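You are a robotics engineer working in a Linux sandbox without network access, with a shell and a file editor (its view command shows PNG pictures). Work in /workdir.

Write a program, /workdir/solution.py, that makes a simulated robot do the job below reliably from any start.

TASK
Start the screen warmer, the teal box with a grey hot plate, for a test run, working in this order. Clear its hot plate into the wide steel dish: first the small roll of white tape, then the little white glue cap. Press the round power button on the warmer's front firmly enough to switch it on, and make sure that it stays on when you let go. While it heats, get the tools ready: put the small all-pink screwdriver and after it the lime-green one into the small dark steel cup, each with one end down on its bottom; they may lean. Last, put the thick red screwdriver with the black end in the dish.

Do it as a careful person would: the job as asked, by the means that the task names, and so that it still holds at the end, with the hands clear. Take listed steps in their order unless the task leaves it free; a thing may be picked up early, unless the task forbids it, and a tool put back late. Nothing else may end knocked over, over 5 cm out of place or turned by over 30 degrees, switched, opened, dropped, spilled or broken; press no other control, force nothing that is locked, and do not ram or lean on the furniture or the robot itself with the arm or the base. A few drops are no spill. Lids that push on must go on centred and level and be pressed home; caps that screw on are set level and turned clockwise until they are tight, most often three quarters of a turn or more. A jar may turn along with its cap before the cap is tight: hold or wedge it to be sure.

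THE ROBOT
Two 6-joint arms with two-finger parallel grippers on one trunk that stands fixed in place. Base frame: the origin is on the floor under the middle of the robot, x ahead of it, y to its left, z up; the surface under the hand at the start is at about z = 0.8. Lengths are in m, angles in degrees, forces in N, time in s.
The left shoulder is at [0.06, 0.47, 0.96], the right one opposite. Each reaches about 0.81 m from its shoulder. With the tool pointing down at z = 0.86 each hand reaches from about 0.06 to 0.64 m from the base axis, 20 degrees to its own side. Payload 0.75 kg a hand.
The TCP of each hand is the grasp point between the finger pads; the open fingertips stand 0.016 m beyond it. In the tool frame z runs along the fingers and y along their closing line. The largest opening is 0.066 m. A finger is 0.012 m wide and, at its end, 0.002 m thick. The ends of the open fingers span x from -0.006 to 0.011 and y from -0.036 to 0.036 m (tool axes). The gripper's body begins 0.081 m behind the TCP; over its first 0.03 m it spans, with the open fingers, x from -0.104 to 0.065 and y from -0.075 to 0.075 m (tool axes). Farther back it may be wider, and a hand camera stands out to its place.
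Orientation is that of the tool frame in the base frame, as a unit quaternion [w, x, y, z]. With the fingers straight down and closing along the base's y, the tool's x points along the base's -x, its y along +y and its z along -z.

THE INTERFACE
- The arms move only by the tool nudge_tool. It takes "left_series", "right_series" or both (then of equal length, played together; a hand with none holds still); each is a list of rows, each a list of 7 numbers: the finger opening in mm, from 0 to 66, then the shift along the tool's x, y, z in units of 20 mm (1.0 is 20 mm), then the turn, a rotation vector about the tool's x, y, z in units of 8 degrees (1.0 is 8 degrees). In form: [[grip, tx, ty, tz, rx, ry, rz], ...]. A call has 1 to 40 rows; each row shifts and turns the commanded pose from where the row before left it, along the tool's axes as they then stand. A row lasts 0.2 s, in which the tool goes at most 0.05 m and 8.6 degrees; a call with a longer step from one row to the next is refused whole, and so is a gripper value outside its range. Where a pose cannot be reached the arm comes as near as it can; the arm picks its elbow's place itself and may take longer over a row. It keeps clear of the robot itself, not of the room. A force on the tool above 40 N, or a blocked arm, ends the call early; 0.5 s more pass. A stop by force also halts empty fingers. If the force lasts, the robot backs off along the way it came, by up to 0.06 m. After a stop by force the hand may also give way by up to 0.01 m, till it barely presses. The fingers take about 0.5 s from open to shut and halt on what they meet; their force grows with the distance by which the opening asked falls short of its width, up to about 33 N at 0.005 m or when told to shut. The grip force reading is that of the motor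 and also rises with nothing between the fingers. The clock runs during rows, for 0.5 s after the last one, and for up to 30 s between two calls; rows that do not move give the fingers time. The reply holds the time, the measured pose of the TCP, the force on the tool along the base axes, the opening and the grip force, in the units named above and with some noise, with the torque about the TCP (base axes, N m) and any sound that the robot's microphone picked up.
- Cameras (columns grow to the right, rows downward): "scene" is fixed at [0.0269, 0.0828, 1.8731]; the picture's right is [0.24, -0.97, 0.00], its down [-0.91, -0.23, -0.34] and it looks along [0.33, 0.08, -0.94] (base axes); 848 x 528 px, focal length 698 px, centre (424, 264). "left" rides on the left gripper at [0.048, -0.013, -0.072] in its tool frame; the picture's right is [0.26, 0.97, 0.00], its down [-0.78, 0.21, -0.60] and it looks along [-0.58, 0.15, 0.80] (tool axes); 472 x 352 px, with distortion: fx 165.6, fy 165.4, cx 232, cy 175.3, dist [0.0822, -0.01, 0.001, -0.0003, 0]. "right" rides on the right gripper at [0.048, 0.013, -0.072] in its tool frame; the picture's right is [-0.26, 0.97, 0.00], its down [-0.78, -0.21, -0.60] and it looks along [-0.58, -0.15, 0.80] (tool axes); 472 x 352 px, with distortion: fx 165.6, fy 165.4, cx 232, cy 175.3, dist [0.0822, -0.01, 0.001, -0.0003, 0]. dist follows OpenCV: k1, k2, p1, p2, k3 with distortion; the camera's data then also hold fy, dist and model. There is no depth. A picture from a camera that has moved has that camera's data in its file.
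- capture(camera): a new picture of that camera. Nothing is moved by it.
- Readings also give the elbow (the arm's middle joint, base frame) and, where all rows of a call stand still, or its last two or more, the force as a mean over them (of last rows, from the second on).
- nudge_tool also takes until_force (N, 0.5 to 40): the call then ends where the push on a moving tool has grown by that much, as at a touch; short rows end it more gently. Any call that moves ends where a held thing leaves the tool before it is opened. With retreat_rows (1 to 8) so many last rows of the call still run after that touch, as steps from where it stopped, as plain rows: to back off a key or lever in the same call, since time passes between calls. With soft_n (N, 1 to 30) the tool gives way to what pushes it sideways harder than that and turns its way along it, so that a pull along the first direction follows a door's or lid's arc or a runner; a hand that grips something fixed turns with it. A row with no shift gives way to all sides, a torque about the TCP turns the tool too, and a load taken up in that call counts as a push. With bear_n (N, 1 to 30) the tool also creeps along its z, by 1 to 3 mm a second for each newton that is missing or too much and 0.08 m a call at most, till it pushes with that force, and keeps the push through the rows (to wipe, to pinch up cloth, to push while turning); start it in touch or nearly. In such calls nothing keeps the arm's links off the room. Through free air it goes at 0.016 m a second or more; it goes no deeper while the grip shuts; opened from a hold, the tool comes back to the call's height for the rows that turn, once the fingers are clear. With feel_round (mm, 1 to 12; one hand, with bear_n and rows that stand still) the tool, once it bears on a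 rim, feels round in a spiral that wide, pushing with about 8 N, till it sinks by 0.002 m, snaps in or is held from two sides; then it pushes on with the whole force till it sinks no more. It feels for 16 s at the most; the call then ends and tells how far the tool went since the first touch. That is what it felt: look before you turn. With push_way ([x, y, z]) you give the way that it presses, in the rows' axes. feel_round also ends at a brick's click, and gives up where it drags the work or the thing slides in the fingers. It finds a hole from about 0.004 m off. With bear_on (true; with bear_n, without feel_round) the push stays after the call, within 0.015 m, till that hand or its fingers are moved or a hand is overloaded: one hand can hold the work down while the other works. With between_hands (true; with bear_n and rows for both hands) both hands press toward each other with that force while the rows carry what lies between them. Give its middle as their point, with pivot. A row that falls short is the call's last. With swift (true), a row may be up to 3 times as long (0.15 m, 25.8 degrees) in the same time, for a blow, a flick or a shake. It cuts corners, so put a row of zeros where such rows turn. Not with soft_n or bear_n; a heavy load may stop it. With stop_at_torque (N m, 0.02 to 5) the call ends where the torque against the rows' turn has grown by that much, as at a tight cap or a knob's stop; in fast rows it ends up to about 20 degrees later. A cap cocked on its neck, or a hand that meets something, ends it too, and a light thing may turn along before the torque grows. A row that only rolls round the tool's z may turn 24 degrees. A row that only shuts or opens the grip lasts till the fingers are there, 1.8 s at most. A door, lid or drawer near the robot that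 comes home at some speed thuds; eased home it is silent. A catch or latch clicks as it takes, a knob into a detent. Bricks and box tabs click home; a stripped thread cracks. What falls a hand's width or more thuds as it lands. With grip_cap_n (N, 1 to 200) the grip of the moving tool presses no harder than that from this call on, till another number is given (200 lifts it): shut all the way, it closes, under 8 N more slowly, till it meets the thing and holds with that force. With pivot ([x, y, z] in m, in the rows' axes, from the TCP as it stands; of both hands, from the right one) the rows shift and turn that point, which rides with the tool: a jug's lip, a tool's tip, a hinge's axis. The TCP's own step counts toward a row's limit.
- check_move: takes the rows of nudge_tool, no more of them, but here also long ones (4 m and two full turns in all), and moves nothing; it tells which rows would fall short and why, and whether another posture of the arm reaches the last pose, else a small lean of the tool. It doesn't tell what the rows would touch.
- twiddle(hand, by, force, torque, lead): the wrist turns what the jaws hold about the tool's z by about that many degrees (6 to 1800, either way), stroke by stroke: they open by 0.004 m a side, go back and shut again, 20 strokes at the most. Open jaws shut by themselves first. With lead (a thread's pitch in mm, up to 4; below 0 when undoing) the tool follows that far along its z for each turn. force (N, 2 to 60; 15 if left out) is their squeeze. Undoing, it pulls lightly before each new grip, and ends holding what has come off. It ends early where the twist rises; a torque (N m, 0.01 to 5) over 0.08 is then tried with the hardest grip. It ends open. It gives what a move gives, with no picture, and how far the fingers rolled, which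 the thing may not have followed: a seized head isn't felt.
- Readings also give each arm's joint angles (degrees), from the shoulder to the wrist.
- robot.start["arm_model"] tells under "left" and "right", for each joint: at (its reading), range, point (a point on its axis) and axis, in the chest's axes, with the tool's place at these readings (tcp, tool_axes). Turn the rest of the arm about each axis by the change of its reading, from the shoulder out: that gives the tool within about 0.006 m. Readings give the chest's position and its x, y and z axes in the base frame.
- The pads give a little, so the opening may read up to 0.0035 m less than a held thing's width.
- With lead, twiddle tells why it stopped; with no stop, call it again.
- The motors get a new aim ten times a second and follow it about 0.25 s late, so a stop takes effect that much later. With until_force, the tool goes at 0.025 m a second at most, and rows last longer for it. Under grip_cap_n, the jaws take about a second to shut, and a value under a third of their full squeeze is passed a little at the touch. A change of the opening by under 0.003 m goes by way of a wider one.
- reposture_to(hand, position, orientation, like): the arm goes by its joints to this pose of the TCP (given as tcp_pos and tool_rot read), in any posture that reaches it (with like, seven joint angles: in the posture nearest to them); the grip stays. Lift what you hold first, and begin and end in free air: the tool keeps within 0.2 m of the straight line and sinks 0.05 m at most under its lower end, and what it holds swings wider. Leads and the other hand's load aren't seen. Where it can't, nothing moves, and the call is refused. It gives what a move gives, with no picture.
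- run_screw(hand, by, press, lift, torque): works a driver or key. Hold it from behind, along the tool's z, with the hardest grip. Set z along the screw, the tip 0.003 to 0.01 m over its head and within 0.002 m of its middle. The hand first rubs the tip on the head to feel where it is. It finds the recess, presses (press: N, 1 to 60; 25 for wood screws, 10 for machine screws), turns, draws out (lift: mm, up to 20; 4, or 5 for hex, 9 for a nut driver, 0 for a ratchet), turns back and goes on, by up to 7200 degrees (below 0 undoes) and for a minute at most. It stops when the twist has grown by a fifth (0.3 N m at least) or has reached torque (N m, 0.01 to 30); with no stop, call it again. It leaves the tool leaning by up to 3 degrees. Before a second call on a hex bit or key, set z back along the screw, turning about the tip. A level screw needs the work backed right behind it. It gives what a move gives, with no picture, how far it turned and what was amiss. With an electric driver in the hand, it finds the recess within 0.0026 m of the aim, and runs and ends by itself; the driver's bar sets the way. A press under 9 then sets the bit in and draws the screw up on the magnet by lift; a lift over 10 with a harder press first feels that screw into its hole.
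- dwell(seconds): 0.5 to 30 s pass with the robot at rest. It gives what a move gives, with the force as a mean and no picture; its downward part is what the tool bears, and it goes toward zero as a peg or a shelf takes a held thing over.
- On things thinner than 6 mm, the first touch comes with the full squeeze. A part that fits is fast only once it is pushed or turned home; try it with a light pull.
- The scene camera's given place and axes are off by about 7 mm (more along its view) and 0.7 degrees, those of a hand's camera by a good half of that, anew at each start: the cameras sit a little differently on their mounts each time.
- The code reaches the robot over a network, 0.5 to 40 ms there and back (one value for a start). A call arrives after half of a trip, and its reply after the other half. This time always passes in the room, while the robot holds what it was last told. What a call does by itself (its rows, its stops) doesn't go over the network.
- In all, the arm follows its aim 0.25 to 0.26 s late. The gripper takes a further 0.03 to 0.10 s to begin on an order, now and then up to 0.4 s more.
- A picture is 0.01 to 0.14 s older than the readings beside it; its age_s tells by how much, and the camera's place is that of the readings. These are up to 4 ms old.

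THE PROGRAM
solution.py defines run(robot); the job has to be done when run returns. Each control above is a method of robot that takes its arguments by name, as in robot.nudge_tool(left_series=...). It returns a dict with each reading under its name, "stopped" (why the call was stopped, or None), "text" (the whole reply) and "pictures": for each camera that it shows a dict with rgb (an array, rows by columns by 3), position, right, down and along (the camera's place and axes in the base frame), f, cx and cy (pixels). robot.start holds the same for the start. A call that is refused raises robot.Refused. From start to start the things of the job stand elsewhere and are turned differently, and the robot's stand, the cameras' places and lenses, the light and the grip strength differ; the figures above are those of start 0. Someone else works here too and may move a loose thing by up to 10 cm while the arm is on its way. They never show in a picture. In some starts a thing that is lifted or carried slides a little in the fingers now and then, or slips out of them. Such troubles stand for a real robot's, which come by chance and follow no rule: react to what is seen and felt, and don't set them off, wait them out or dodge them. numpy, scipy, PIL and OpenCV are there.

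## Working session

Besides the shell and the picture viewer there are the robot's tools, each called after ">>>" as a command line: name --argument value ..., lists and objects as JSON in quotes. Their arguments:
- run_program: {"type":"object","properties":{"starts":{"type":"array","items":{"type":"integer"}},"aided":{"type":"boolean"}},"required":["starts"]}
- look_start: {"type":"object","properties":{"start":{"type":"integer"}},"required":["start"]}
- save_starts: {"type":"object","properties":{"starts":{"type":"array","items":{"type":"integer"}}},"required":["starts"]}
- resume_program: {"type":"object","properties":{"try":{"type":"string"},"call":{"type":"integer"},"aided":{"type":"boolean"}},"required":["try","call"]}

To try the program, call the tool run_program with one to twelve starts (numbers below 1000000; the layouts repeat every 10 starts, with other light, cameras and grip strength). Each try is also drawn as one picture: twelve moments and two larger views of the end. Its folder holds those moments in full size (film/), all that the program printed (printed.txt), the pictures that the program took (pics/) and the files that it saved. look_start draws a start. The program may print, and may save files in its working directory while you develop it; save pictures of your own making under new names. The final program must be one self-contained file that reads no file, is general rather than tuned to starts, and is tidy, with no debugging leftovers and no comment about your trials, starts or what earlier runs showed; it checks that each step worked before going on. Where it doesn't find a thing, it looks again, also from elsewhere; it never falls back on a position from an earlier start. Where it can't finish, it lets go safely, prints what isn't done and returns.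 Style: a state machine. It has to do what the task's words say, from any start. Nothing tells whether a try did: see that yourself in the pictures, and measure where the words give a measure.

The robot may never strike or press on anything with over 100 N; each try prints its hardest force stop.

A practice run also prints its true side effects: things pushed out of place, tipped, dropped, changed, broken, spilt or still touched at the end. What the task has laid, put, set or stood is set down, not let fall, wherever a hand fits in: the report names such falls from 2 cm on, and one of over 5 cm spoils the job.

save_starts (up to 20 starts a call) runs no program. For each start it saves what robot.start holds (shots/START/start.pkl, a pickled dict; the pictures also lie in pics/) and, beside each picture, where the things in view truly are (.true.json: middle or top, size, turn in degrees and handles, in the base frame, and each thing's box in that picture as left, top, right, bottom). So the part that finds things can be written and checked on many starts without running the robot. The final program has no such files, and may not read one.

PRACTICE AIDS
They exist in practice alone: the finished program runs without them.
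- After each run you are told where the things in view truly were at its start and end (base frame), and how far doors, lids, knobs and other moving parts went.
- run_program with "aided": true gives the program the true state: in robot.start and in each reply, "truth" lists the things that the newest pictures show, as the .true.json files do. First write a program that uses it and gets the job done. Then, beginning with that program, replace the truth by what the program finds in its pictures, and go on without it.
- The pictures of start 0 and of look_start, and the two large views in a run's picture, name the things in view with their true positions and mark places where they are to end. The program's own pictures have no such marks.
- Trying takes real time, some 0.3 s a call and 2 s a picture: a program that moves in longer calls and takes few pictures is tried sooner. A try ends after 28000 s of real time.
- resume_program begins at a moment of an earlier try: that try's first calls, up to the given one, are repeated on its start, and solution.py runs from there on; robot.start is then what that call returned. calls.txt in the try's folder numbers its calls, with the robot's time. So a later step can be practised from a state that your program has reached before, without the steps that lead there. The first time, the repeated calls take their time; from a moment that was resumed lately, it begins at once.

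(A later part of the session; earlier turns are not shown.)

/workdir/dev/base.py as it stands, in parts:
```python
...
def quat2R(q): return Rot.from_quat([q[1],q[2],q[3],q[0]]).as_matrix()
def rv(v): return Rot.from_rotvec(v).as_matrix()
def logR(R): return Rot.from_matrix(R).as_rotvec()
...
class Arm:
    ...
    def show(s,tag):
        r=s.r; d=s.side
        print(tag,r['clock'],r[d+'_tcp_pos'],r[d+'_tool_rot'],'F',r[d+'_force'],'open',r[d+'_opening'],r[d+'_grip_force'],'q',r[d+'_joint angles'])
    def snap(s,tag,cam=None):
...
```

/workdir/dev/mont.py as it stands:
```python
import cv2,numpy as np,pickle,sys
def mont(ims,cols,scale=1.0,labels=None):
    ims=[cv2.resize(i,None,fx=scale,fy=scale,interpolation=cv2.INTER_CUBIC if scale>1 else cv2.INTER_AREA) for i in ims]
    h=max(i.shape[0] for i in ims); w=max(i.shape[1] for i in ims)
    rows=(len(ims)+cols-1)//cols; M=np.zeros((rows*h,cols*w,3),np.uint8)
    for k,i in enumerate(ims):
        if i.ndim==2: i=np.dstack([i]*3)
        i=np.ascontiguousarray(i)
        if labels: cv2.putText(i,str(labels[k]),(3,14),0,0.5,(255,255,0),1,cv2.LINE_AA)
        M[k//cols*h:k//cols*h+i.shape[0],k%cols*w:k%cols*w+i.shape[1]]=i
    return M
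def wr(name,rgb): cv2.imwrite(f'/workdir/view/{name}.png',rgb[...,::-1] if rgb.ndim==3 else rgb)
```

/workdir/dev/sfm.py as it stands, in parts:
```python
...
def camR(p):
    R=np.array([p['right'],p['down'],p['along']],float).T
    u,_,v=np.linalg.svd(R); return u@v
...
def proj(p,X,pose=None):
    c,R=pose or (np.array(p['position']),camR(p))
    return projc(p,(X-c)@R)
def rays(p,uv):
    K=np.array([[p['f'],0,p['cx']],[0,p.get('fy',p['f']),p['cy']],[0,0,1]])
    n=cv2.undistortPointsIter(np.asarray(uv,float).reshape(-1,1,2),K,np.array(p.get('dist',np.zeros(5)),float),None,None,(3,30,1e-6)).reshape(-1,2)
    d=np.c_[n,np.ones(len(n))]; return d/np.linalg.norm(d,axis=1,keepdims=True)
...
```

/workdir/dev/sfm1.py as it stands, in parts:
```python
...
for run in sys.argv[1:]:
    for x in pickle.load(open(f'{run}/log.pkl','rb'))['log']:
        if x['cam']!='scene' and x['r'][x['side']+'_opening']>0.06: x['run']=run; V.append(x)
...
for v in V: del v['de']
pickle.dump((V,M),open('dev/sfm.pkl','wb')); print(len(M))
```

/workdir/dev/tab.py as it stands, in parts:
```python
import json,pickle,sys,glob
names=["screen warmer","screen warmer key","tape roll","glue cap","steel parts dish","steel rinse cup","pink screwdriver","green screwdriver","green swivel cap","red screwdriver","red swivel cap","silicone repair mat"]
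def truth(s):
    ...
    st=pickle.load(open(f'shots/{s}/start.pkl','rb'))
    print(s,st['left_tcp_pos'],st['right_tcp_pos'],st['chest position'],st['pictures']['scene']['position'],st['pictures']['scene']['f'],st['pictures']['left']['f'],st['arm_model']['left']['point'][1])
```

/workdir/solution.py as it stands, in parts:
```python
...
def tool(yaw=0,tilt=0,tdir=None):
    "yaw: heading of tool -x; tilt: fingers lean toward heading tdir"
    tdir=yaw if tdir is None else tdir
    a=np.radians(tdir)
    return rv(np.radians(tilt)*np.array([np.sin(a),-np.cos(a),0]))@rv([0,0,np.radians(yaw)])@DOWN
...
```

```bash
cd /workdir; cat > dev/sfm2.py <<'E'
import sys; sys.path.insert(0,'dev')
from sfm import *
import scipy.sparse as sp
from scipy.sparse.csgraph import connected_components
V,M=pickle.load(open('dev/sfm.pkl','rb'))
off=np.cumsum([0]+[len(v['P']) for v in V]); A=[];B=[]
for (i,j),(ia,ib) in M.items(): A.append(off[i]+ia); B.append(off[j]+ib)
A=np.concatenate(A);B=np.concatenate(B)
n,lab=connected_components(sp.coo_matrix((np.ones(len(A)),(A,B)),shape=(off[-1],)*2),directed=False)
cnt=np.bincount(lab); cam=np.repeat(np.arange(len(V)),np.diff(off)); P=np.concatenate([v['P'] for v in V]); D=np.concatenate([v['d'] for v in V])
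k=cnt[lab]>=3; cam=cam[k]; P=P[k]; D=D[k]; _,pt=np.unique(lab[k],return_inverse=True); N=pt.max()+1
X=np.array([np.bincount(pt,P[:,a])/np.bincount(pt) for a in range(3)]).T; z0=X[:,2].copy()
C0=np.array([v['pic']['position'] for v in V]); R0=np.array([camR(v['pic']) for v in V]); C=C0.copy(); R=R0.copy()
f=np.array([v['pic']['f'] for v in V])[cam]; sc=np.array([v['cam']=='scene' for v in V])
e1=np.cross(D,[0,1,0]); e1/=np.linalg.norm(e1,axis=1,keepdims=True); E=np.stack([e1,np.cross(D,e1)],1)
print(N,len(pt))
nc=len(V)
for it in range(30):
    v=X[pt]-C[cam]; L=np.linalg.norm(v,axis=1); u=v/L[:,None]; Ew=np.einsum('nij,nkj->nki',R[cam],E)*f[:,None,None]
    r=np.einsum('nki,ni->nk',Ew,u); s=max(0.7,20*0.7**it); w=1/np.sqrt(1+(r**2).sum(1)/s**2)/0.5
    JX=(Ew-r[...,None]*u[:,None,:])/L[:,None,None]; JR=np.cross(Ew,u[:,None,:])
    rows=np.repeat(np.arange(2*len(pt)),3)
    JP=sp.csr_matrix(((JX*w[:,None,None]).ravel(),(rows,(3*pt[:,None,None]+np.arange(3)+np.zeros((1,2,1),int)).ravel())),shape=(2*len(pt),3*N))
    JC=sp.csr_matrix(((np.concatenate([-JX,JR],2)*w[:,None,None]).ravel(),(np.repeat(np.arange(2*len(pt)),6),(6*cam[:,None,None]+np.arange(6)+np.zeros((1,2,1),int)).ravel())),shape=(2*len(pt),6*nc))
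    rr=(r*w[:,None]).ravel()
    pw=np.where(sc[:,None],[1/0.007]*3+[1/0.012]*3,[1/0.05]*3+[1/0.2]*3)**2
    pr=np.c_[C-C0,Rot.from_matrix(R@R0.transpose(0,2,1)).as_rotvec()]
    Hc=(JC.T@JC).toarray()+np.diag(pw.ravel()); gc=JC.T@rr+(pw*pr).ravel()
    Hp=np.zeros((N,3,3)); np.add.at(Hp,pt,np.einsum('nki,nkj->nij',JX,JX)*(w**2)[:,None,None]); Hp[:,2,2]+=1/0.01**2; Hp+=np.eye(3)*10
    gp=(JP.T@rr).reshape(-1,3); gp[:,2]+=(X[:,2]-z0)/0.01**2
    Hi=sp.bsr_matrix((np.linalg.inv(Hp),np.arange(N),np.arange(N+1)),shape=(3*N,3*N)).tocsr(); W=JC.T@JP
    dc=-np.linalg.solve(Hc-(W@Hi@W.T).toarray(),gc-W@(Hi@gp.ravel())); dp=-(Hi@(gp.ravel()+W.T@dc))
    dc=dc.reshape(-1,6); C+=dc[:,:3]; R=Rot.from_rotvec(dc[:,3:]).as_matrix()@R; X+=dp.reshape(-1,3)
print('med res',np.median(np.linalg.norm(r,axis=1)))
for i,v in enumerate(V): v['pose']=(C[i],R[i]); v['n']=int(((cam==i)&(np.linalg.norm(r,axis=1)<1.5)).sum())
pickle.dump((V,X,z0),open('dev/sfm2.pkl','wb'))
print('plate z',np.percentile(X[z0>0.88,2],[10,50,90]),'table',np.percentile(X[z0<0.81,2],[10,25,50,90]))
import json
errs={}
for v in V[:20]:
    for t in json.load(open(f"shots/{v['run']}/pics/000_scene.true.json"))['things']:
        if t['name'] in('tape roll','steel rinse cup','glue cap','sim card','speaker mesh') and 'box' in t:
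            b=t['box']; uv=np.array([(b[0]+b[2])/2,(b[1]+b[3])/2]); d=v['pose'][1]@rays(v['pic'],uv)[0]; c=v['pose'][0]
            errs.setdefault(t['name'],[]).append((c+d*(t['centre'][2]-c[2])/d[2]-t['centre'])[:2]*1000)
for k,e in errs.items(): print(k,np.median(e,0).round(1),np.std(e,0).round(1))
E
time python3 dev/sfm2.py
cat > dev/sfm3.py <<'E'
import sys; sys.path.insert(0,'dev')
from sfm import *
from base import quat2R
V,X,z0=pickle.load(open('dev/sfm2.pkl','rb'))
for v in V[20:]:
    if v['run'][-1]=='2': continue
    p=v['pic']; C,R=v['pose']; dR=R@camR(p).T; t=np.array(v['r'][v['side']+'_tcp_pos']); Rt=quat2R(v['r'][v['side']+'_tool_rot'])
    tt=C+dR@(t-p['position']); w=np.degrees(Rot.from_matrix(dR).as_rotvec())
    print(v['run'][-1],v['side'][0],v['tag'].ljust(5),str(v['n']).rjust(4),'tcp',((tt-t)*1000).round(0),'rot',w.round(1),'tool',(Rt.T@w).round(1),((tt-t)@Rt*1000).round(0))
E
python3 dev/sfm3.py
```

```text
7798 46775
med res 0.21877528170173624
plate z [0.86953299 0.8820174  0.88680714] table [0.79928701 0.80129376 0.80297776 0.80702667]
tape roll [-2.  -3.1] [1.  0.9]
glue cap [-2.9 -4.8] [1.2 1.3]
steel rinse cup [ 0.9 -5.2] [1.6 1.7]
sim card [ 0. -3.] [0.5 0. ]
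1 l w1     547 tcp [ 0. -4.  1.] rot [-2.5 -0.4  1.6] tool [ 2.5 -0.5 -1.6] [-0. -4. -1.]
1 l w2     391 tcp [-1. -4.  1.] rot [-2.5 -0.2  2.2] tool [ 2.5 -0.2 -2.2] [ 1. -4. -1.]
1 l w3     226 tcp [-1. -4. -0.] rot [-2.5 -0.   2.3] tool [ 2.5 -0.  -2.2] [ 1. -4.  0.]
1 l tape   203 tcp [-1. -4.  0.] rot [-2.5 -0.   2.4] tool [ 2.4  0.  -2.5] [ 1. -4. -0.]
1 l cap1   533 tcp [-1. -5.  1.] rot [-2.4 -0.2  2.4] tool [ 2.4 -0.2 -2.3] [ 1. -5. -1.]
1 l cap    495 tcp [-0. -4.  1.] rot [-2.5 -0.   2.5] tool [ 2.5 -0.  -2.6] [ 0. -4. -1.]
1 l f0     269 tcp [ 1. -5.  1.] rot [-2.2 -0.4  2.5] tool [ 2.2 -0.4 -2.5] [-1. -5. -0.]
1 l f1      60 tcp [ 35.   8. -12.] rot [-6.9 24.4  4.1] tool [ 6.8 24.4 -4. ] [-35.   8.  12.]
1 l f2      61 tcp [ 31.   9. -15.] rot [-6.8 25.3  4. ] tool [ 4.6 25.2 -6.8] [-22.   9.  26.]
1 l f3     270 tcp [ 0. -5.  1.] rot [-2.3 -0.5  2.3] tool [ 2.3 -0.5 -2.3] [-0. -5. -1.]
1 l o1     249 tcp [-2. -6.  1.] rot [-2.4  0.8  2.4] tool [ 2.4  0.8 -2.4] [ 2. -6. -1.]
1 l g1     330 tcp [-3. -6.  1.] rot [-1.7  1.6  2.5] tool [ 1.7  1.6 -2.5] [ 3. -6. -1.]
1 l g2     290 tcp [-1. -5.  0.] rot [-1.9  1.5  3. ] tool [ 0.7  2.3 -3. ] [ 4. -4. -0.]
1 l g3     231 tcp [-1. -5.  0.] rot [-1.7  1.6  3.2] tool [ 0.5  2.2 -3.2] [ 4. -4. -0.]
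1 l g4     220 tcp [-2. -3. -2.] rot [-1.7  1.3  3.1] tool [-0.7  2.2 -3. ] [ 4. -1.  1.]
1 l r1     319 tcp [-3. -4.  0.] rot [-1.6  1.5  2.2] tool [ 1.9  1.  -2.2] [ 2. -5. -0.]
1 l r2     116 tcp [-2. -4. -1.] rot [-1.6  1.5  2.6] tool [ 1.9  1.  -2.6] [ 1. -5.  1.]
1 l c1     227 tcp [-3. -4.  1.] rot [-1.3  1.9  2.3] tool [ 2.4  0.4 -2.2] [-0. -5. -1.]
1 l c2     135 tcp [ 2. -1. -1.] rot [-1.6  1.9  2.7] tool [-0.2  0.2 -3.7] [-0.  1.  2.]
1 l d1     243 tcp [-1. -1. -0.] rot [-2.1  2.   2. ] tool [ 1.1  0.1 -3.3] [ 0. -1.  0.]
1 l d2      84 tcp [-0.  1. -1.] rot [-2.3  2.1  1.6] tool [ 1.4  0.  -3.2] [1. 0. 1.]
1 l b      315 tcp [-3. -4.  1.] rot [-1.8  1.6  2.1] tool [ 2.   0.5 -2.5] [ 0. -5. -1.]
1 l w1b    571 tcp [ 0. -3.  1.] rot [-2.5 -0.5  1.6] tool [ 2.4 -0.5 -1.7] [-0. -3. -1.]
1 r p1     316 tcp [-3. -0.  5.] rot [-2.2 -1.7 -2.4] tool [ 2.2 -1.7  2.4] [ 3. -0. -5.]
1 r p2     176 tcp [-4. -4.  4.] rot [-2.3 -1.3 -1.9] tool [2.6 0.8 1.9] [ 6. -0. -4.]
1 r p3     141 tcp [-3. -7.  3.] rot [-2.1 -1.6 -1.4] tool [1.9 1.9 1.4] [ 8.  2. -3.]
1 r p4     113 tcp [-5. -9. -1.] rot [-2.4 -0.1 -1.3] tool [0.8 2.3 1.2] [ 9.  4. -2.]
1 r m      200 tcp [-4. -2.  3.] rot [-1.9 -1.9 -2.6] tool [2.7 0.  2.5] [ 5.  1. -3.]
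1 r c1      46 tcp [-7. -4.  0.] rot [-0.4 -0.4 -1.3] tool [1.1 0.1 0.9] [ 6.  4. -4.]
1 r c2       9 tcp [-16.   6.   1.] rot [-2.9  0.3 -0.3] tool [ 1.   2.7 -0.8] [ 1. 17. -2.]
1 r d1     139 tcp [-8. -3.  0.] rot [-0.8 -0.5 -1.5] tool [1.6 0.1 0.8] [ 7.  4. -4.]
1 r d2      11 tcp [-9. -4.  0.] rot [ 0.   0.2 -0.4] tool [0.1 0.1 0.4] [ 7.  3. -6.]
1 r p1b    317 tcp [-3.  0.  4.] rot [-2.2 -1.7 -2.3] tool [ 2.2 -1.7  2.3] [ 3.  0. -4.]
3 l w1     546 tcp [ 1. -1.  1.] rot [-0.9 -2.4 -0.6] tool [ 0.9 -2.4  0.6] [-1. -1. -1.]
3 l w2     409 tcp [ 0. -3.  1.] rot [-0.9 -2.2 -0.1] tool [ 1.  -2.2  0.1] [-0. -3. -1.]
3 l w3     253 tcp [ 0. -3.  0.] rot [-1.2 -2.2 -0. ] tool [ 1.2 -2.2  0.1] [-0. -3. -0.]
3 l tape   227 tcp [ 0. -4.  2.] rot [-0.8 -1.9  0.3] tool [ 0.8 -1.9 -0.3] [-0. -4. -2.]
3 l cap1   508 tcp [ 0. -4.  1.] rot [-0.8 -2.3  0.1] tool [ 0.8 -2.3 -0.1] [-0. -4. -1.]
3 l cap    524 tcp [ 1. -3.  1.] rot [-0.9 -2.   0.2] tool [ 0.9 -2.  -0.2] [-1. -3. -1.]
3 l f0     279 tcp [ 1. -2.  1.] rot [-0.6 -2.2  0. ] tool [ 0.6 -2.2  0. ] [-1. -2. -1.]
3 l f1      62 tcp [ 38.   9. -11.] rot [-5.2 23.3  1.5] tool [ 5.2 23.3 -1.4] [-37.   9.  11.]
3 l f2      64 tcp [ 27.  13. -14.] rot [-3.8 23.9  1.8] tool [ 2.8 23.9 -3.6] [-19.  13.  24.]
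3 l f3     322 tcp [ 1. -3.  0.] rot [-0.6 -2.4 -0.1] tool [ 0.6 -2.4  0. ] [-1. -3. -0.]
3 l o1     242 tcp [-1. -7.  1.] rot [-1.9 -1.6 -0.1] tool [ 1.9 -1.6  0.1] [ 1. -7. -1.]
3 l g1     346 tcp [ -2. -10.   1.] rot [-2.3 -0.5  0.2] tool [ 2.3 -0.5 -0.2] [  2. -10.  -2.]
3 l g2     312 tcp [-0. -9.  1.] rot [-2.4 -0.5  0.6] tool [ 2.2  0.9 -0.6] [ 5. -7. -1.]
3 l g3     233 tcp [-0. -9.  1.] rot [-2.2 -0.3  0.7] tool [ 2.   1.  -0.7] [ 5. -7. -1.]
3 l g4     237 tcp [-4. -8. -2.] rot [-2.1  0.9  0.1] tool [ 1.   1.9 -0.5] [ 8. -5. -2.]
3 l r1     352 tcp [-2. -8.  1.] rot [-2.3 -0.7 -0.2] tool [ 2.1 -1.3  0.1] [-0. -9. -1.]
3 l r2     143 tcp [-1. -8.  0.] rot [-2.3 -0.7  0.2] tool [ 2.1 -1.3 -0.2] [-1. -8. -0.]
3 l c1     268 tcp [-4. -9.  1.] rot [-2.6 -0.1 -0. ] tool [ 1.8 -1.9  0.1] [ -4. -10.  -1.]
3 l c2     188 tcp [-4. -6.  5.] rot [-1.9 -0.6  0.4] tool [ 0.3 -1.8 -1. ] [-4. -7. -3.]
3 l d1     299 tcp [-3. -5.  5.] rot [-2.  -1.   0.3] tool [ 0.5 -2.1 -0.7] [-4. -5. -3.]
3 l d2     122 tcp [-3. -4.  5.] rot [-1.9 -1.1  0.2] tool [ 0.3 -2.  -0.6] [-4. -5. -4.]
3 l b      374 tcp [-3. -8.  2.] rot [-2.2 -0.9 -0.2] tool [ 1.5 -1.9 -0.1] [-2. -9. -2.]
3 l w1b    538 tcp [ 1. -2.  1.] rot [-0.7 -2.4 -0.5] tool [ 0.7 -2.4  0.6] [-1. -2. -1.]
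3 r p1     416 tcp [-5. -3.  6.] rot [-0.8 -0.9 -0.9] tool [ 0.8 -0.9  0.9] [ 5. -3. -6.]
3 r p2     216 tcp [-4. -8.  6.] rot [-0.7 -0.9 -0.8] tool [ 1.1 -0.1  0.8] [ 8. -3. -6.]
3 r p3     156 tcp [  0. -10.   5.] rot [-0.4 -1.  -0.6] tool [1.1 0.3 0.5] [10. -1. -5.]
3 r p4     139 tcp [ -1. -13.   2.] rot [-0.5 -0.5 -0.7] tool [0.8 0.4 0.5] [11. -0. -6.]
3 r m      249 tcp [-4. -7.  6.] rot [-0.5 -1.  -1. ] tool [ 1.1 -0.3  1. ] [ 8. -2. -6.]
3 r c1      70 tcp [ -4. -10.   3.] rot [ 0.1 -0.1 -0.5] tool [ 0.3 -0.2  0.4] [ 8. -1. -8.]
3 r c2      19 tcp [-9. -8. -2.] rot [ 0.3  0.1 -0.1] tool [-0.1 -0.2  0.3] [ 8.  4. -9.]
3 r d1     197 tcp [-7. -8.  2.] rot [-0.  -0.4 -0.6] tool [ 0.6 -0.3  0.4] [ 8. -1. -7.]
3 r d2      15 tcp [ -6. -12.   1.] rot [0.7 0.3 0.5] tool [-0.8 -0.2  0.1] [ 9. -5. -9.]
3 r p1b    393 tcp [-5. -3.  6.] rot [-0.8 -0.9 -0.9] tool [ 0.8 -0.9  0.9] [ 6. -3. -6.]
real	0m4.601s
user	0m4.606s
sys	0m0.156s
```

```bash
cd /workdir; cat > dev/sfm4.py <<'E'
import sys; sys.path.insert(0,'dev')
from sfm import *
from base import quat2R,rv,logR
from scipy.optimize import least_squares
np.set_printoptions(suppress=True,linewidth=200)
V,X,z0=pickle.load(open('dev/sfm2.pkl','rb'))
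J=[0,1,3,4,5,6]
def fk(m,q):
    R=np.eye(3); t=np.zeros(3); ax=[];pt=[]
    for i,j in enumerate(J):
        a=np.array(m['axis'][j]); a/=np.linalg.norm(a); p=np.array(m['point'][j]); ax.append(R@a); pt.append(R@p+t+[0,0,.96])
        Q=rv(a*np.radians(q[i]-m['at'][j])); t=t+R@(p-Q@p); R=R@Q
    return R@m['tcp']+t+[0,0,.96],R@np.array(m['tool_axes']).T,np.array(ax),np.array(pt)
G={}
for v in V[20:]:
    if v['n']>120 and v['tag'] not in('f1','f2') and not(v['run'][-1]=='2' and v['side']=='right'): G.setdefault((v['run'],v['side']),[]).append(v)
data=[]
for (run,side),vs in G.items():
    m=pickle.load(open(run+'/log.pkl','rb'))['start']['arm_model'][side]
    for v in vs:
        q=np.array(v['r'][side+'_joint angles'])[J]; t,Rt,ax,pt=fk(m,q); p=v['pic']; C,R=v['pose']
        tr=np.array(v['r'][side+'_tcp_pos'])
        data.append(dict(g=list(G).index((run,side)),ax=ax,pt=pt,Rt=Rt,c=np.array(p['position']),dc=C-p['position'],dw=logR(R@camR(p).T),tag=v['tag'],fkerr=(t-tr)*1000,F=np.array(v['r'][side+'_force']),T=np.array(v['r'][side+'_wrist_torque']),t=tr))
print('fk err',np.abs([d['fkerr'] for d in data]).max(0))
def solve(flex,show=False):
    ng=len(G); n=12*ng+6+6; A=[];b=[]
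    for d in data:
        a=np.zeros((6,n)); o=12*d['g']; Jc=np.vstack([np.cross(d['ax'],d['c']-d['pt']).T,d['ax'].T])
        a[:,o:o+6]=Jc; a[:3,o+6:o+9]=d['Rt']; a[3:,o+9:o+12]=d['Rt']
        a[:3,-6:-3]=np.eye(3); a[3:,-3:]=np.eye(3); a[:3,-3:]=np.cross(np.eye(3),d['c']-[0.4,0.2,0.8]).T
        if flex:
            ms=[(d['pt'][2]+d['pt'][1])/2,(d['pt'][2]+d['pt'][4])/2,d['t']*0.35+0.65*d['pt'][4]]; mass=[0.8,0.7,0.9]
            first=[0,0,1,1,2,2]
            tau=np.array([sum(np.cross(ms[k]-d['pt'][j],[0,0,-9.8*mass[k]])@d['ax'][j] for k in range(first[j],3)) for j in range(6)])
            a[:,-12:-6]=Jc*tau
        W=np.array([1000]*3+[57.3*3]*3); A.append(a*W[:,None]); b.append(np.r_[d['dc'],d['dw']]*W)
    pr=np.r_[np.tile([0.04]*6+[0.004]*3+[0.007]*3,ng),[0.02]*6,[0.01]*3,[0.01]*3]
    A=np.vstack(A); b=np.concatenate(b); x=np.linalg.solve(A.T@A+np.diag(1/pr**2),A.T@b); r=(b-A@x).reshape(-1,6)/[1,1,1,3,3,3]
    print('rms',r.std(0).round(2),'flex deg/Nm',np.degrees(x[-12:-6]).round(2),'gauge',(x[-6:-3]*1000).round(1),np.degrees(x[-3:]).round(2))
    for g,k in enumerate(G): o=12*g; print(k,np.degrees(x[o:o+6]).round(1),(x[o+6:o+9]*1000).round(1),np.degrees(x[o+9:o+12]).round(2))
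    if show:
        for d,e in list(zip(data,r))[:26]: print(d['g'],d['tag'],e.round(1))
solve(0); solve(1,1)
E
python3 dev/sfm4.py
```

```text
fk err [0.55679774 0.56968158 0.58293059]
rms [0.48 0.57 0.57 0.11 0.15 0.09] flex deg/Nm [0. 0. 0. 0. 0. 0.] gauge [-4.4 -1.8  1. ] [-0.17 -0.1   0.05]
('runs/003_start1', 'left') [-0.9  0.8 -1.   2.2  0.5  0.8] [-0.8 -1.5 -0.8] [ 0.16  0.3  -0.01]
('runs/003_start1', 'right') [ 0.6  0.8 -0.6 -2.5 -0.4  3. ] [ 4.4  2.4 -5. ] [0.01 0.11 0.08]
('runs/003_start2', 'left') [-0.2  0.3 -0.4  0.6 -0.8 -3.2] [ 0.  -3.9 -3.3] [-0.26  0.21  0.13]
('runs/003_start3', 'left') [-0.4  0.2 -0.2  1.6 -1.7 -0.8] [ 1.3 -1.8 -0.7] [-0.13  0.01  0.06]
('runs/003_start3', 'right') [-0.2  0.5 -0.3 -0.7 -0.5  0.7] [ 6.5 -0.2 -5.7] [ 0.1  -0.13  0.04]
rms [0.49 0.57 0.56 0.11 0.15 0.09] flex deg/Nm [ 0.   -0.01  0.04  0.08 -0.36 -0.  ] gauge [-4.5 -1.7  0.8] [-0.15 -0.12  0.05]
('runs/003_start1', 'left') [-0.9  0.9 -1.1  2.2  0.4  0.8] [-0.8 -1.5 -1. ] [ 0.16  0.31 -0.01]
('runs/003_start1', 'right') [ 0.6  0.9 -0.8 -2.5 -0.4  3. ] [ 4.4  2.5 -5.4] [0.   0.11 0.08]
('runs/003_start2', 'left') [-0.2  0.4 -0.5  0.6 -0.8 -3.3] [-0.  -3.9 -3.5] [-0.26  0.22  0.13]
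('runs/003_start3', 'left') [-0.4  0.2 -0.3  1.6 -1.7 -0.8] [ 1.3 -1.8 -1. ] [-0.13  0.02  0.06]
('runs/003_start3', 'right') [-0.2  0.6 -0.5 -0.7 -0.4  0.7] [ 6.4 -0.1 -6.1] [ 0.1  -0.12  0.04]
0 w1 [ 0.6  0.6 -0.3 -0.1  0.1 -0. ]
0 w2 [-0.1 -0.5  0.4 -0.   0.1  0. ]
0 w3 [ 0.4 -0.5  0.1 -0.1  0.1 -0.1]
0 tape [ 0.1 -0.9  0.5 -0.1  0.1 -0.1]
0 cap1 [-0.4 -0.4  0.1 -0.   0.1 -0.1]
0 cap [ 0.4  0.2  0.6 -0.2  0.2 -0.1]
0 f0 [ 0.7  0.  -1.2  0.1  0.1 -0.1]
0 f3 [ 0.1  0.3 -1.2  0.1 -0.  -0.1]
0 o1 [-0.2  0.7  0.1 -0.1 -0.  -0.1]
0 g1 [-0.1  0.4  0.4  0.  -0.1  0.1]
0 g2 [ 0.1 -0.1  0.4 -0.1  0.1  0.1]
0 g3 [ 0.3 -0.5  0.3 -0.   0.2  0.1]
0 g4 [ 1.  -0.1 -0.  -0.1 -0.   0. ]
0 r1 [-0.5 -0.6  0.3  0.2 -0.2  0.2]
0 c1 [ 0.5  1.2  0.9 -0.1 -0.2  0.1]
0 c2 [ 0.1  0.5 -1.4 -0.2 -0.1 -0. ]
0 d1 [-0.4  0.3 -0.5 -0.2 -0.1  0.1]
0 b [-0.2  0.1  0.3  0.1 -0.1  0.1]
0 w1b [ 0.6  0.5 -0.5 -0.   0.1  0. ]
1 p1 [-0.3  0.   0.  -0.  -0.1 -0. ]
1 p2 [ 0.3  0.1  0.4 -0.   0.1  0. ]
1 p3 [ 0.1 -0.4 -0.4  0.1 -0.2  0.1]
1 m [ 0.2  0.6  0.2 -0.1  0.1 -0.1]
1 d1 [-0.3 -0.6  0.1  0.   0.2  0.1]
1 p1b [-0.   0.3 -0.2 -0.  -0.1 -0. ]
2 w1 [ 0.6  0.1  0.2 -0.   0.1 -0. ]
```

```bash
cd /workdir
cat > dev/meas.py <<'E'
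import sys; sys.path.insert(0,'dev')
from sfm import *
from mont import *
V,X,z0=pickle.load(open('dev/sfm2.pkl','rb'))
def get(run,side,tag): return [v for v in V[20:] if v['run'][-1]==run and v['side']==side and v['tag']==tag][0]
def plane(v,o,a,b,w,h,res=0.00025,tick=10):
    u,t=np.meshgrid(np.arange(-w/2,w/2,res),np.arange(-h/2,h/2,res)); P=np.array(o)+u[...,None]*np.array(a)+t[...,None]*np.array(b)
    uv=proj(v['pic'],P,v['pose']).astype(np.float32); im=cv2.remap(v['pic']['rgb'],uv[...,0],uv[...,1],cv2.INTER_CUBIC)
    im=(255*(im/255.)**0.8).astype(np.uint8)
    for i in range(-20,21):
        for j in range(-20,21):
            cv2.circle(im,(int(round((w/2+i*tick/1000)/res)),int(round((h/2+j*tick/1000)/res))),2 if i==0 or j==0 else 1,(0,255,255) if i and j else (255,255,0),-1)
    return im
def rod(v,c,hd,w=0.17,h=0.04):
    a=np.array([np.cos(np.radians(hd)),np.sin(np.radians(hd)),0]); b=np.cross(a,np.array(c)-v['pose'][0]); b/=np.linalg.norm(b)
    return plane(v,c,a,b,w,h,0.0002)
if __name__=='__main__':
    g=np.array([-0.001,-0.004,0])
    ims=[rod(get('3','left','g3'),g+[.383,.239,.807],36),rod(get('3','left','g4'),g+[.383,.239,.807],36),rod(get('3','left','r2'),g+[.499,.164,.808],-14),rod(get('3','left','r1'),g+[.499,.164,.808],-14),rod(get('3','right','p3'),g+[.498,-.232,.806],-97),rod(get('3','right','p4'),g+[.498,-.232,.806],-97)]
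    A=mont(ims,2)
    X_,Y_,Z_=np.eye(3)
    ims=[plane(get('3','left','d1'),g+[.595,-.019,.842],X_,Y_,.17,.17,0.0004),plane(get('3','left','d2'),g+[.595,-.019,.802],X_,Y_,.17,.17,0.0004),
      plane(get('3','left','c1'),g+[.374,.125,.852],X_,Y_,.085,.085,0.0002),plane(get('3','left','c1'),g+[.374,.125,.802],X_,Y_,.085,.085,0.0002),
      plane(get('3','left','tape'),g+[.425,.58,.898],X_,Y_,.0425,.0425,0.0001),plane(get('3','left','f0'),g+[.355,.58,.894],-Y_,-Z_,.0425,.0425,0.0001),
      plane(get('3','left','w1'),g+[.39,.65,.884],X_,Y_,.255,.255,0.0006),plane(get('3','left','f0'),g+[.313,.6,.84],-Y_,-Z_,.17,.17,0.0004)]
    B=mont(ims,4); wr('a',np.vstack([A[:,:1700],B[:,:1700]]))
E
python3 dev/meas.py
```

```text
(no output)
```

View /workdir/view/a.png

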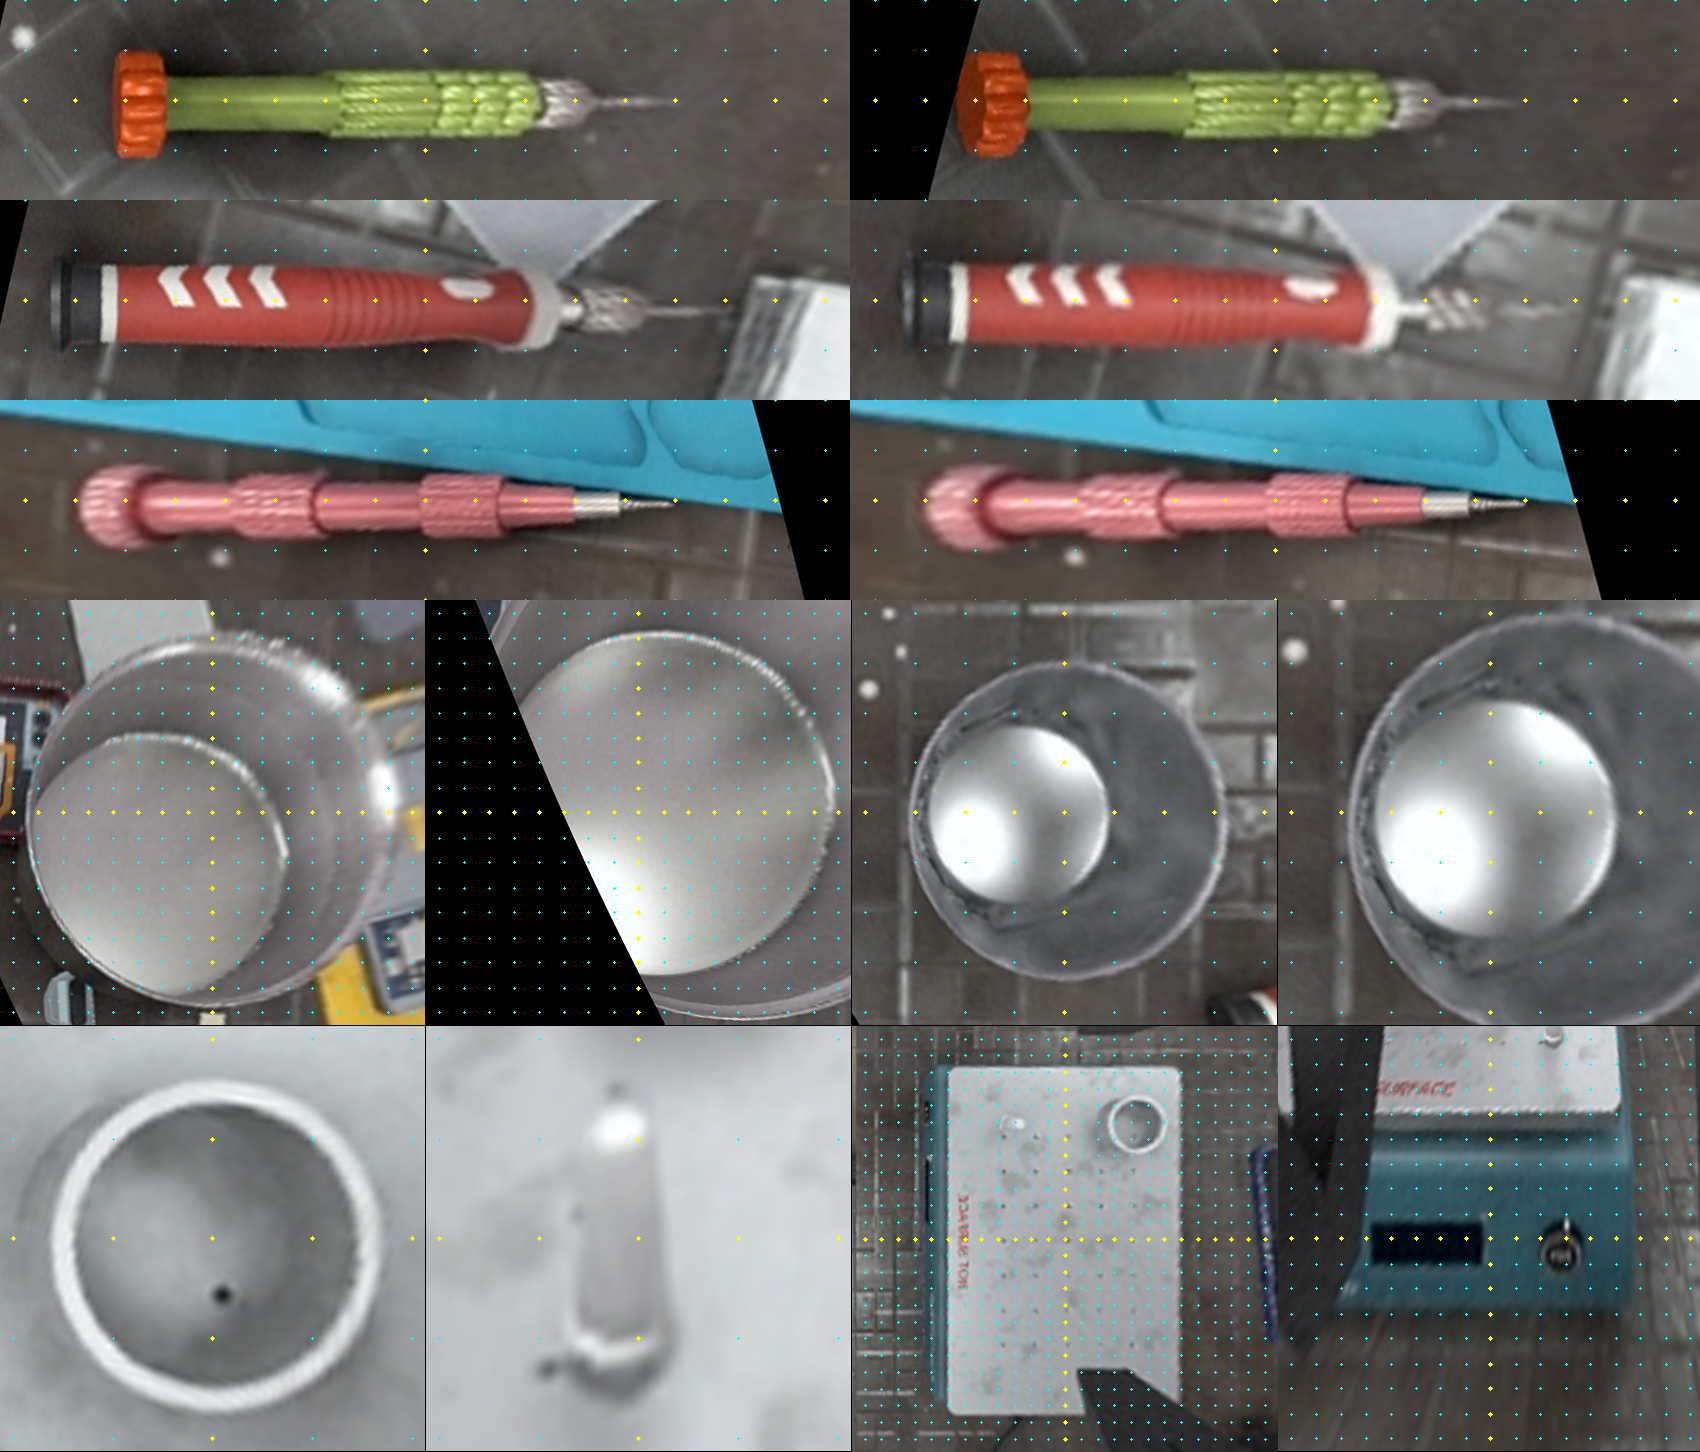

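```bash
cd /workdir
mkdir -p dev/src; cat > dev/src/01_head.py <<'E'
"""Starts the screen warmer for a test run and gets the tools ready.

The robot first calibrates its arms and cameras from pictures of the bench. A state
machine then takes the steps in their order: each step looks for what it needs, plans
the reach, acts, and checks the outcome in new pictures before the next one begins.

Lengths are in m and angles in radians, unless a name or a comment says otherwise.
Poses are 4 x 4 matrices in the base frame.
"""

import enum
import itertools
from dataclasses import dataclass

import cv2
import numpy as np
from scipy import ndimage, sparse
from scipy.sparse.csgraph import connected_components
from scipy.spatial.transform import Rotation

MM = 0.001
DEG = np.pi / 180
UP = np.array([0.0, 0.0, 1.0])
SIDES = ("left", "right")

NOMINAL_TABLE_Z = 0.8
FINGERTIP = 0.016
FULL_OPENING = 0.066


class Setback(Exception):
    """A step did not work out this time; it may be tried again."""


E
cat > dev/src/02_geom.py <<'E'
# ---------------------------------------------------------------------------- geometry


def unit(v):
    v = np.asarray(v, float)
    return v / np.maximum(np.linalg.norm(v, axis=-1, keepdims=True), 1e-12)


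def level(heading):
    """The horizontal unit vector with this heading."""
    heading = np.asarray(heading, float)
    return np.stack([np.cos(heading), np.sin(heading), np.zeros_like(heading)], axis=-1)


def heading_of(v):
    return np.arctan2(v[..., 1], v[..., 0])


def wrapped(angle):
    return (angle + np.pi) % (2 * np.pi) - np.pi


def rotation(vector):
    vector = np.asarray(vector, float)
    matrix = Rotation.from_rotvec(vector.reshape(-1, 3)).as_matrix()
    return matrix.reshape(vector.shape[:-1] + (3, 3))


def rotation_vector(matrix):
    return Rotation.from_matrix(matrix).as_rotvec()


def make_pose(position, axes):
    position, axes = np.asarray(position, float), np.asarray(axes, float)
    pose = np.zeros(np.broadcast_shapes(position.shape[:-1], axes.shape[:-2]) + (4, 4))
    pose[..., :3, :3] = axes
    pose[..., :3, 3] = position
    pose[..., 3, 3] = 1
    return pose


def shifted(pose, shift):
    return make_pose(pose[..., :3, 3] + shift, pose[..., :3, :3])


def nudged(pose, change):
    """The pose after a shift and a turn about its own origin, both in base axes."""
    return make_pose(pose[:3, 3] + change[:3], rotation(change[3:]) @ pose[:3, :3])


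def difference(pose, origin):
    """The change that nudged() needs to get from origin to pose."""
    turn = rotation_vector(pose[:3, :3] @ origin[:3, :3].T)
    return np.r_[pose[:3, 3] - origin[:3, 3], turn]


def carry(pose, points):
    """Points given in a pose's own frame, in the frame that the pose is given in."""
    return points @ np.swapaxes(pose[..., :3, :3], -1, -2) + pose[..., None, :3, 3]


def tool_axes(heading, tilt):
    """Fingers that close horizontally and lean from straight down toward the heading.

    The hand camera sits on the side away from the heading and looks toward it.
    """
    heading, tilt = np.broadcast_arrays(heading, tilt)
    z = level(heading) * np.sin(tilt)[..., None] - UP * np.cos(tilt)[..., None]
    y = level(heading + np.pi / 2)
    return np.stack([np.cross(y, z), y, z], axis=-1)


def grid(*values):
    """Every combination of the values, as one array for each argument."""
    return [a.ravel() for a in np.meshgrid(*values, indexing="ij")]


def span(half_width, step):
    count = int(round(half_width / step))
    return np.arange(-count, count + 1) * step


class Chain:
    """Kinematics of one arm: waist, shoulder, elbow and a spherical wrist."""

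    def __init__(self, model, chest):
        self.used = [i for i, (low, high) in enumerate(model["range"]) if high > low]
        self.limits = np.take(model["range"], self.used, axis=0) * DEG
        self.axes = unit(np.take(model["axis"], self.used, axis=0)) @ chest[:3, :3].T
        self.points = carry(chest, np.take(model["point"], self.used, axis=0))
        axes = Rotation.from_matrix(np.transpose(model["tool_axes"])).as_matrix()
        self.tool = chest @ make_pose(model["tcp"], axes)
        self.tool, self.axes, self.points = self.frames(-self.angles(model["at"]))
        self.shoulder = self.points[1]

    def angles(self, reading):
        return np.take(reading, self.used) * DEG

    def frames(self, joints):
        """The tool's pose, and each joint's axis and a point on it."""
        link = np.broadcast_to(np.eye(4), joints.shape[:-1] + (4, 4))
        axes, points = [], []
        for i, (axis, point) in enumerate(zip(self.axes, self.points)):
            axes.append(link[..., :3, :3] @ axis)
            points.append(link[..., :3, :3] @ point + link[..., :3, 3])
            turn = rotation(joints[..., i, None] * axis)
            link = link @ make_pose(point - turn @ point, turn)
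        return link @ self.tool, np.stack(axes, axis=-2), np.stack(points, axis=-2)

    def forward(self, joints):
        return self.frames(joints)[0]

    def inverse(self, pose):
        """Joint angles with the elbow up, and by how much they keep off their limits.

        The stretched elbow and the straight wrist count as limits too.
        """
        shoulder, elbow, wrist = self.points[[1, 2, 4]]
        motion = pose @ np.linalg.inv(self.tool)
        reach = motion[..., :3, :3] @ wrist + motion[..., :3, 3] - shoulder
        upper, fore = elbow - shoulder, wrist - elbow
        ahead = np.cross(self.axes[1], UP)
        a, b = np.linalg.norm(upper), np.linalg.norm(fore)
        cosine = (np.sum(reach**2, axis=-1) - a * a - b * b) / (2 * a * b)
        bend = np.arccos(np.clip(cosine, -1, 1))
        pitch = np.arctan2(np.linalg.norm(reach[..., :2], axis=-1), reach[..., 2])
        pitch = pitch - np.arctan2(b * np.sin(bend), a + b * np.cos(bend))
        upper_zero = np.arctan2(upper @ ahead, upper[2])
        fore_zero = np.arctan2(fore @ ahead, fore[2])
        arm = [
            wrapped(heading_of(reach) - heading_of(ahead)) * self.axes[0, 2],
            pitch - upper_zero,
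            bend - (fore_zero - upper_zero),
        ]
        turned = np.eye(3)
        for angle, axis in zip(arm, self.axes):
            turned = turned @ rotation(angle[..., None] * axis)
        basis = np.column_stack([*self.axes[3:5], np.cross(*self.axes[3:5])])
        m = basis.T @ np.swapaxes(turned, -1, -2) @ motion[..., :3, :3] @ basis
        hand = [
            np.arctan2(m[..., 1, 0], -m[..., 2, 0]),
            np.arccos(np.clip(m[..., 0, 0], -1, 1)),
            np.arctan2(m[..., 0, 1], m[..., 0, 2]) * np.sign(self.axes[3] @ self.axes[5]),
        ]
        joints = np.stack(arm + hand, axis=-1)
        slack = np.minimum(joints - self.limits[:, 0], self.limits[:, 1] - joints)
        return joints, np.minimum(slack.min(axis=-1), np.minimum(bend, hand[1]))


E
python3 - <<'E'
exec(open('/workdir/dev/src/01_head.py').read()+open('/workdir/dev/src/02_geom.py').read())
import pickle
np.set_printoptions(suppress=True,precision=2,linewidth=200)
d=pickle.load(open('/workdir/runs/003_start3/log.pkl','rb'))
for s in SIDES:
    c=Chain(d['start']['arm_model'][s],make_pose(d['start']['chest position'],np.eye(3)))
    e=[]
    for x in d['log']:
        if x['side']!=s: continue
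        q=c.angles(x['r'][s+'_joint angles']); T=c.forward(q); qi,m=c.inverse(T)
        e.append(np.r_[(qi-q)/DEG,(T[:3,3]-x['r'][s+'_tcp_pos'])*1000,difference(c.forward(qi),T)[:3]*1000])
    print(np.abs(e).max(0)); print(c.axes.round(3).tolist(),c.points.round(4).tolist(),c.tool.round(4).tolist())
E
```

```text
[0.   0.   0.01 0.01 0.01 0.01 0.55 0.67 0.82 0.01 0.02 0.01]
[[0.0, 0.0, -1.0], [0.0, 1.0, 0.0], [0.0, 1.0, -0.0], [-0.0, 0.0, -1.0], [0.0, 1.0, -0.0], [-0.0, -0.0, -1.0]] [[0.06, 0.4701, 0.9119], [0.06, 0.4701, 0.9599], [0.1196, 0.4701, 1.2599], [0.1196, 0.4701, 1.4599], [0.1196, 0.4701, 1.5599], [0.1197, 0.4701, 1.6647]] [[1.0, 0.0006, -0.0007, 0.1197], [-0.0006, 1.0, 0.0, 0.4701], [0.0007, -0.0, 1.0, 1.7597], [0.0, 0.0, 0.0, 1.0]]
[0.01 0.01 0.02 0.03 0.01 0.07 0.41 0.31 0.73 0.05 0.07 0.02]
[[0.0, 0.0, 1.0], [0.0, 1.0, 0.0], [0.0, 1.0, 0.0], [-0.0, 0.0, 1.0], [-0.0, 1.0, 0.0], [-0.0, -0.0, 1.0]] [[0.06, -0.4699, 0.9118], [0.06, -0.4699, 0.9599], [0.1196, -0.4699, 1.2599], [0.1195, -0.4699, 1.4599], [0.1195, -0.4699, 1.5599], [0.1194, -0.47, 1.6647]] [[1.0, -0.0009, -0.0008, 0.1194], [0.0009, 1.0, -0.0001, -0.4699], [0.0008, 0.0001, 1.0, 1.7597], [0.0, 0.0, 0.0, 1.0]]
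```

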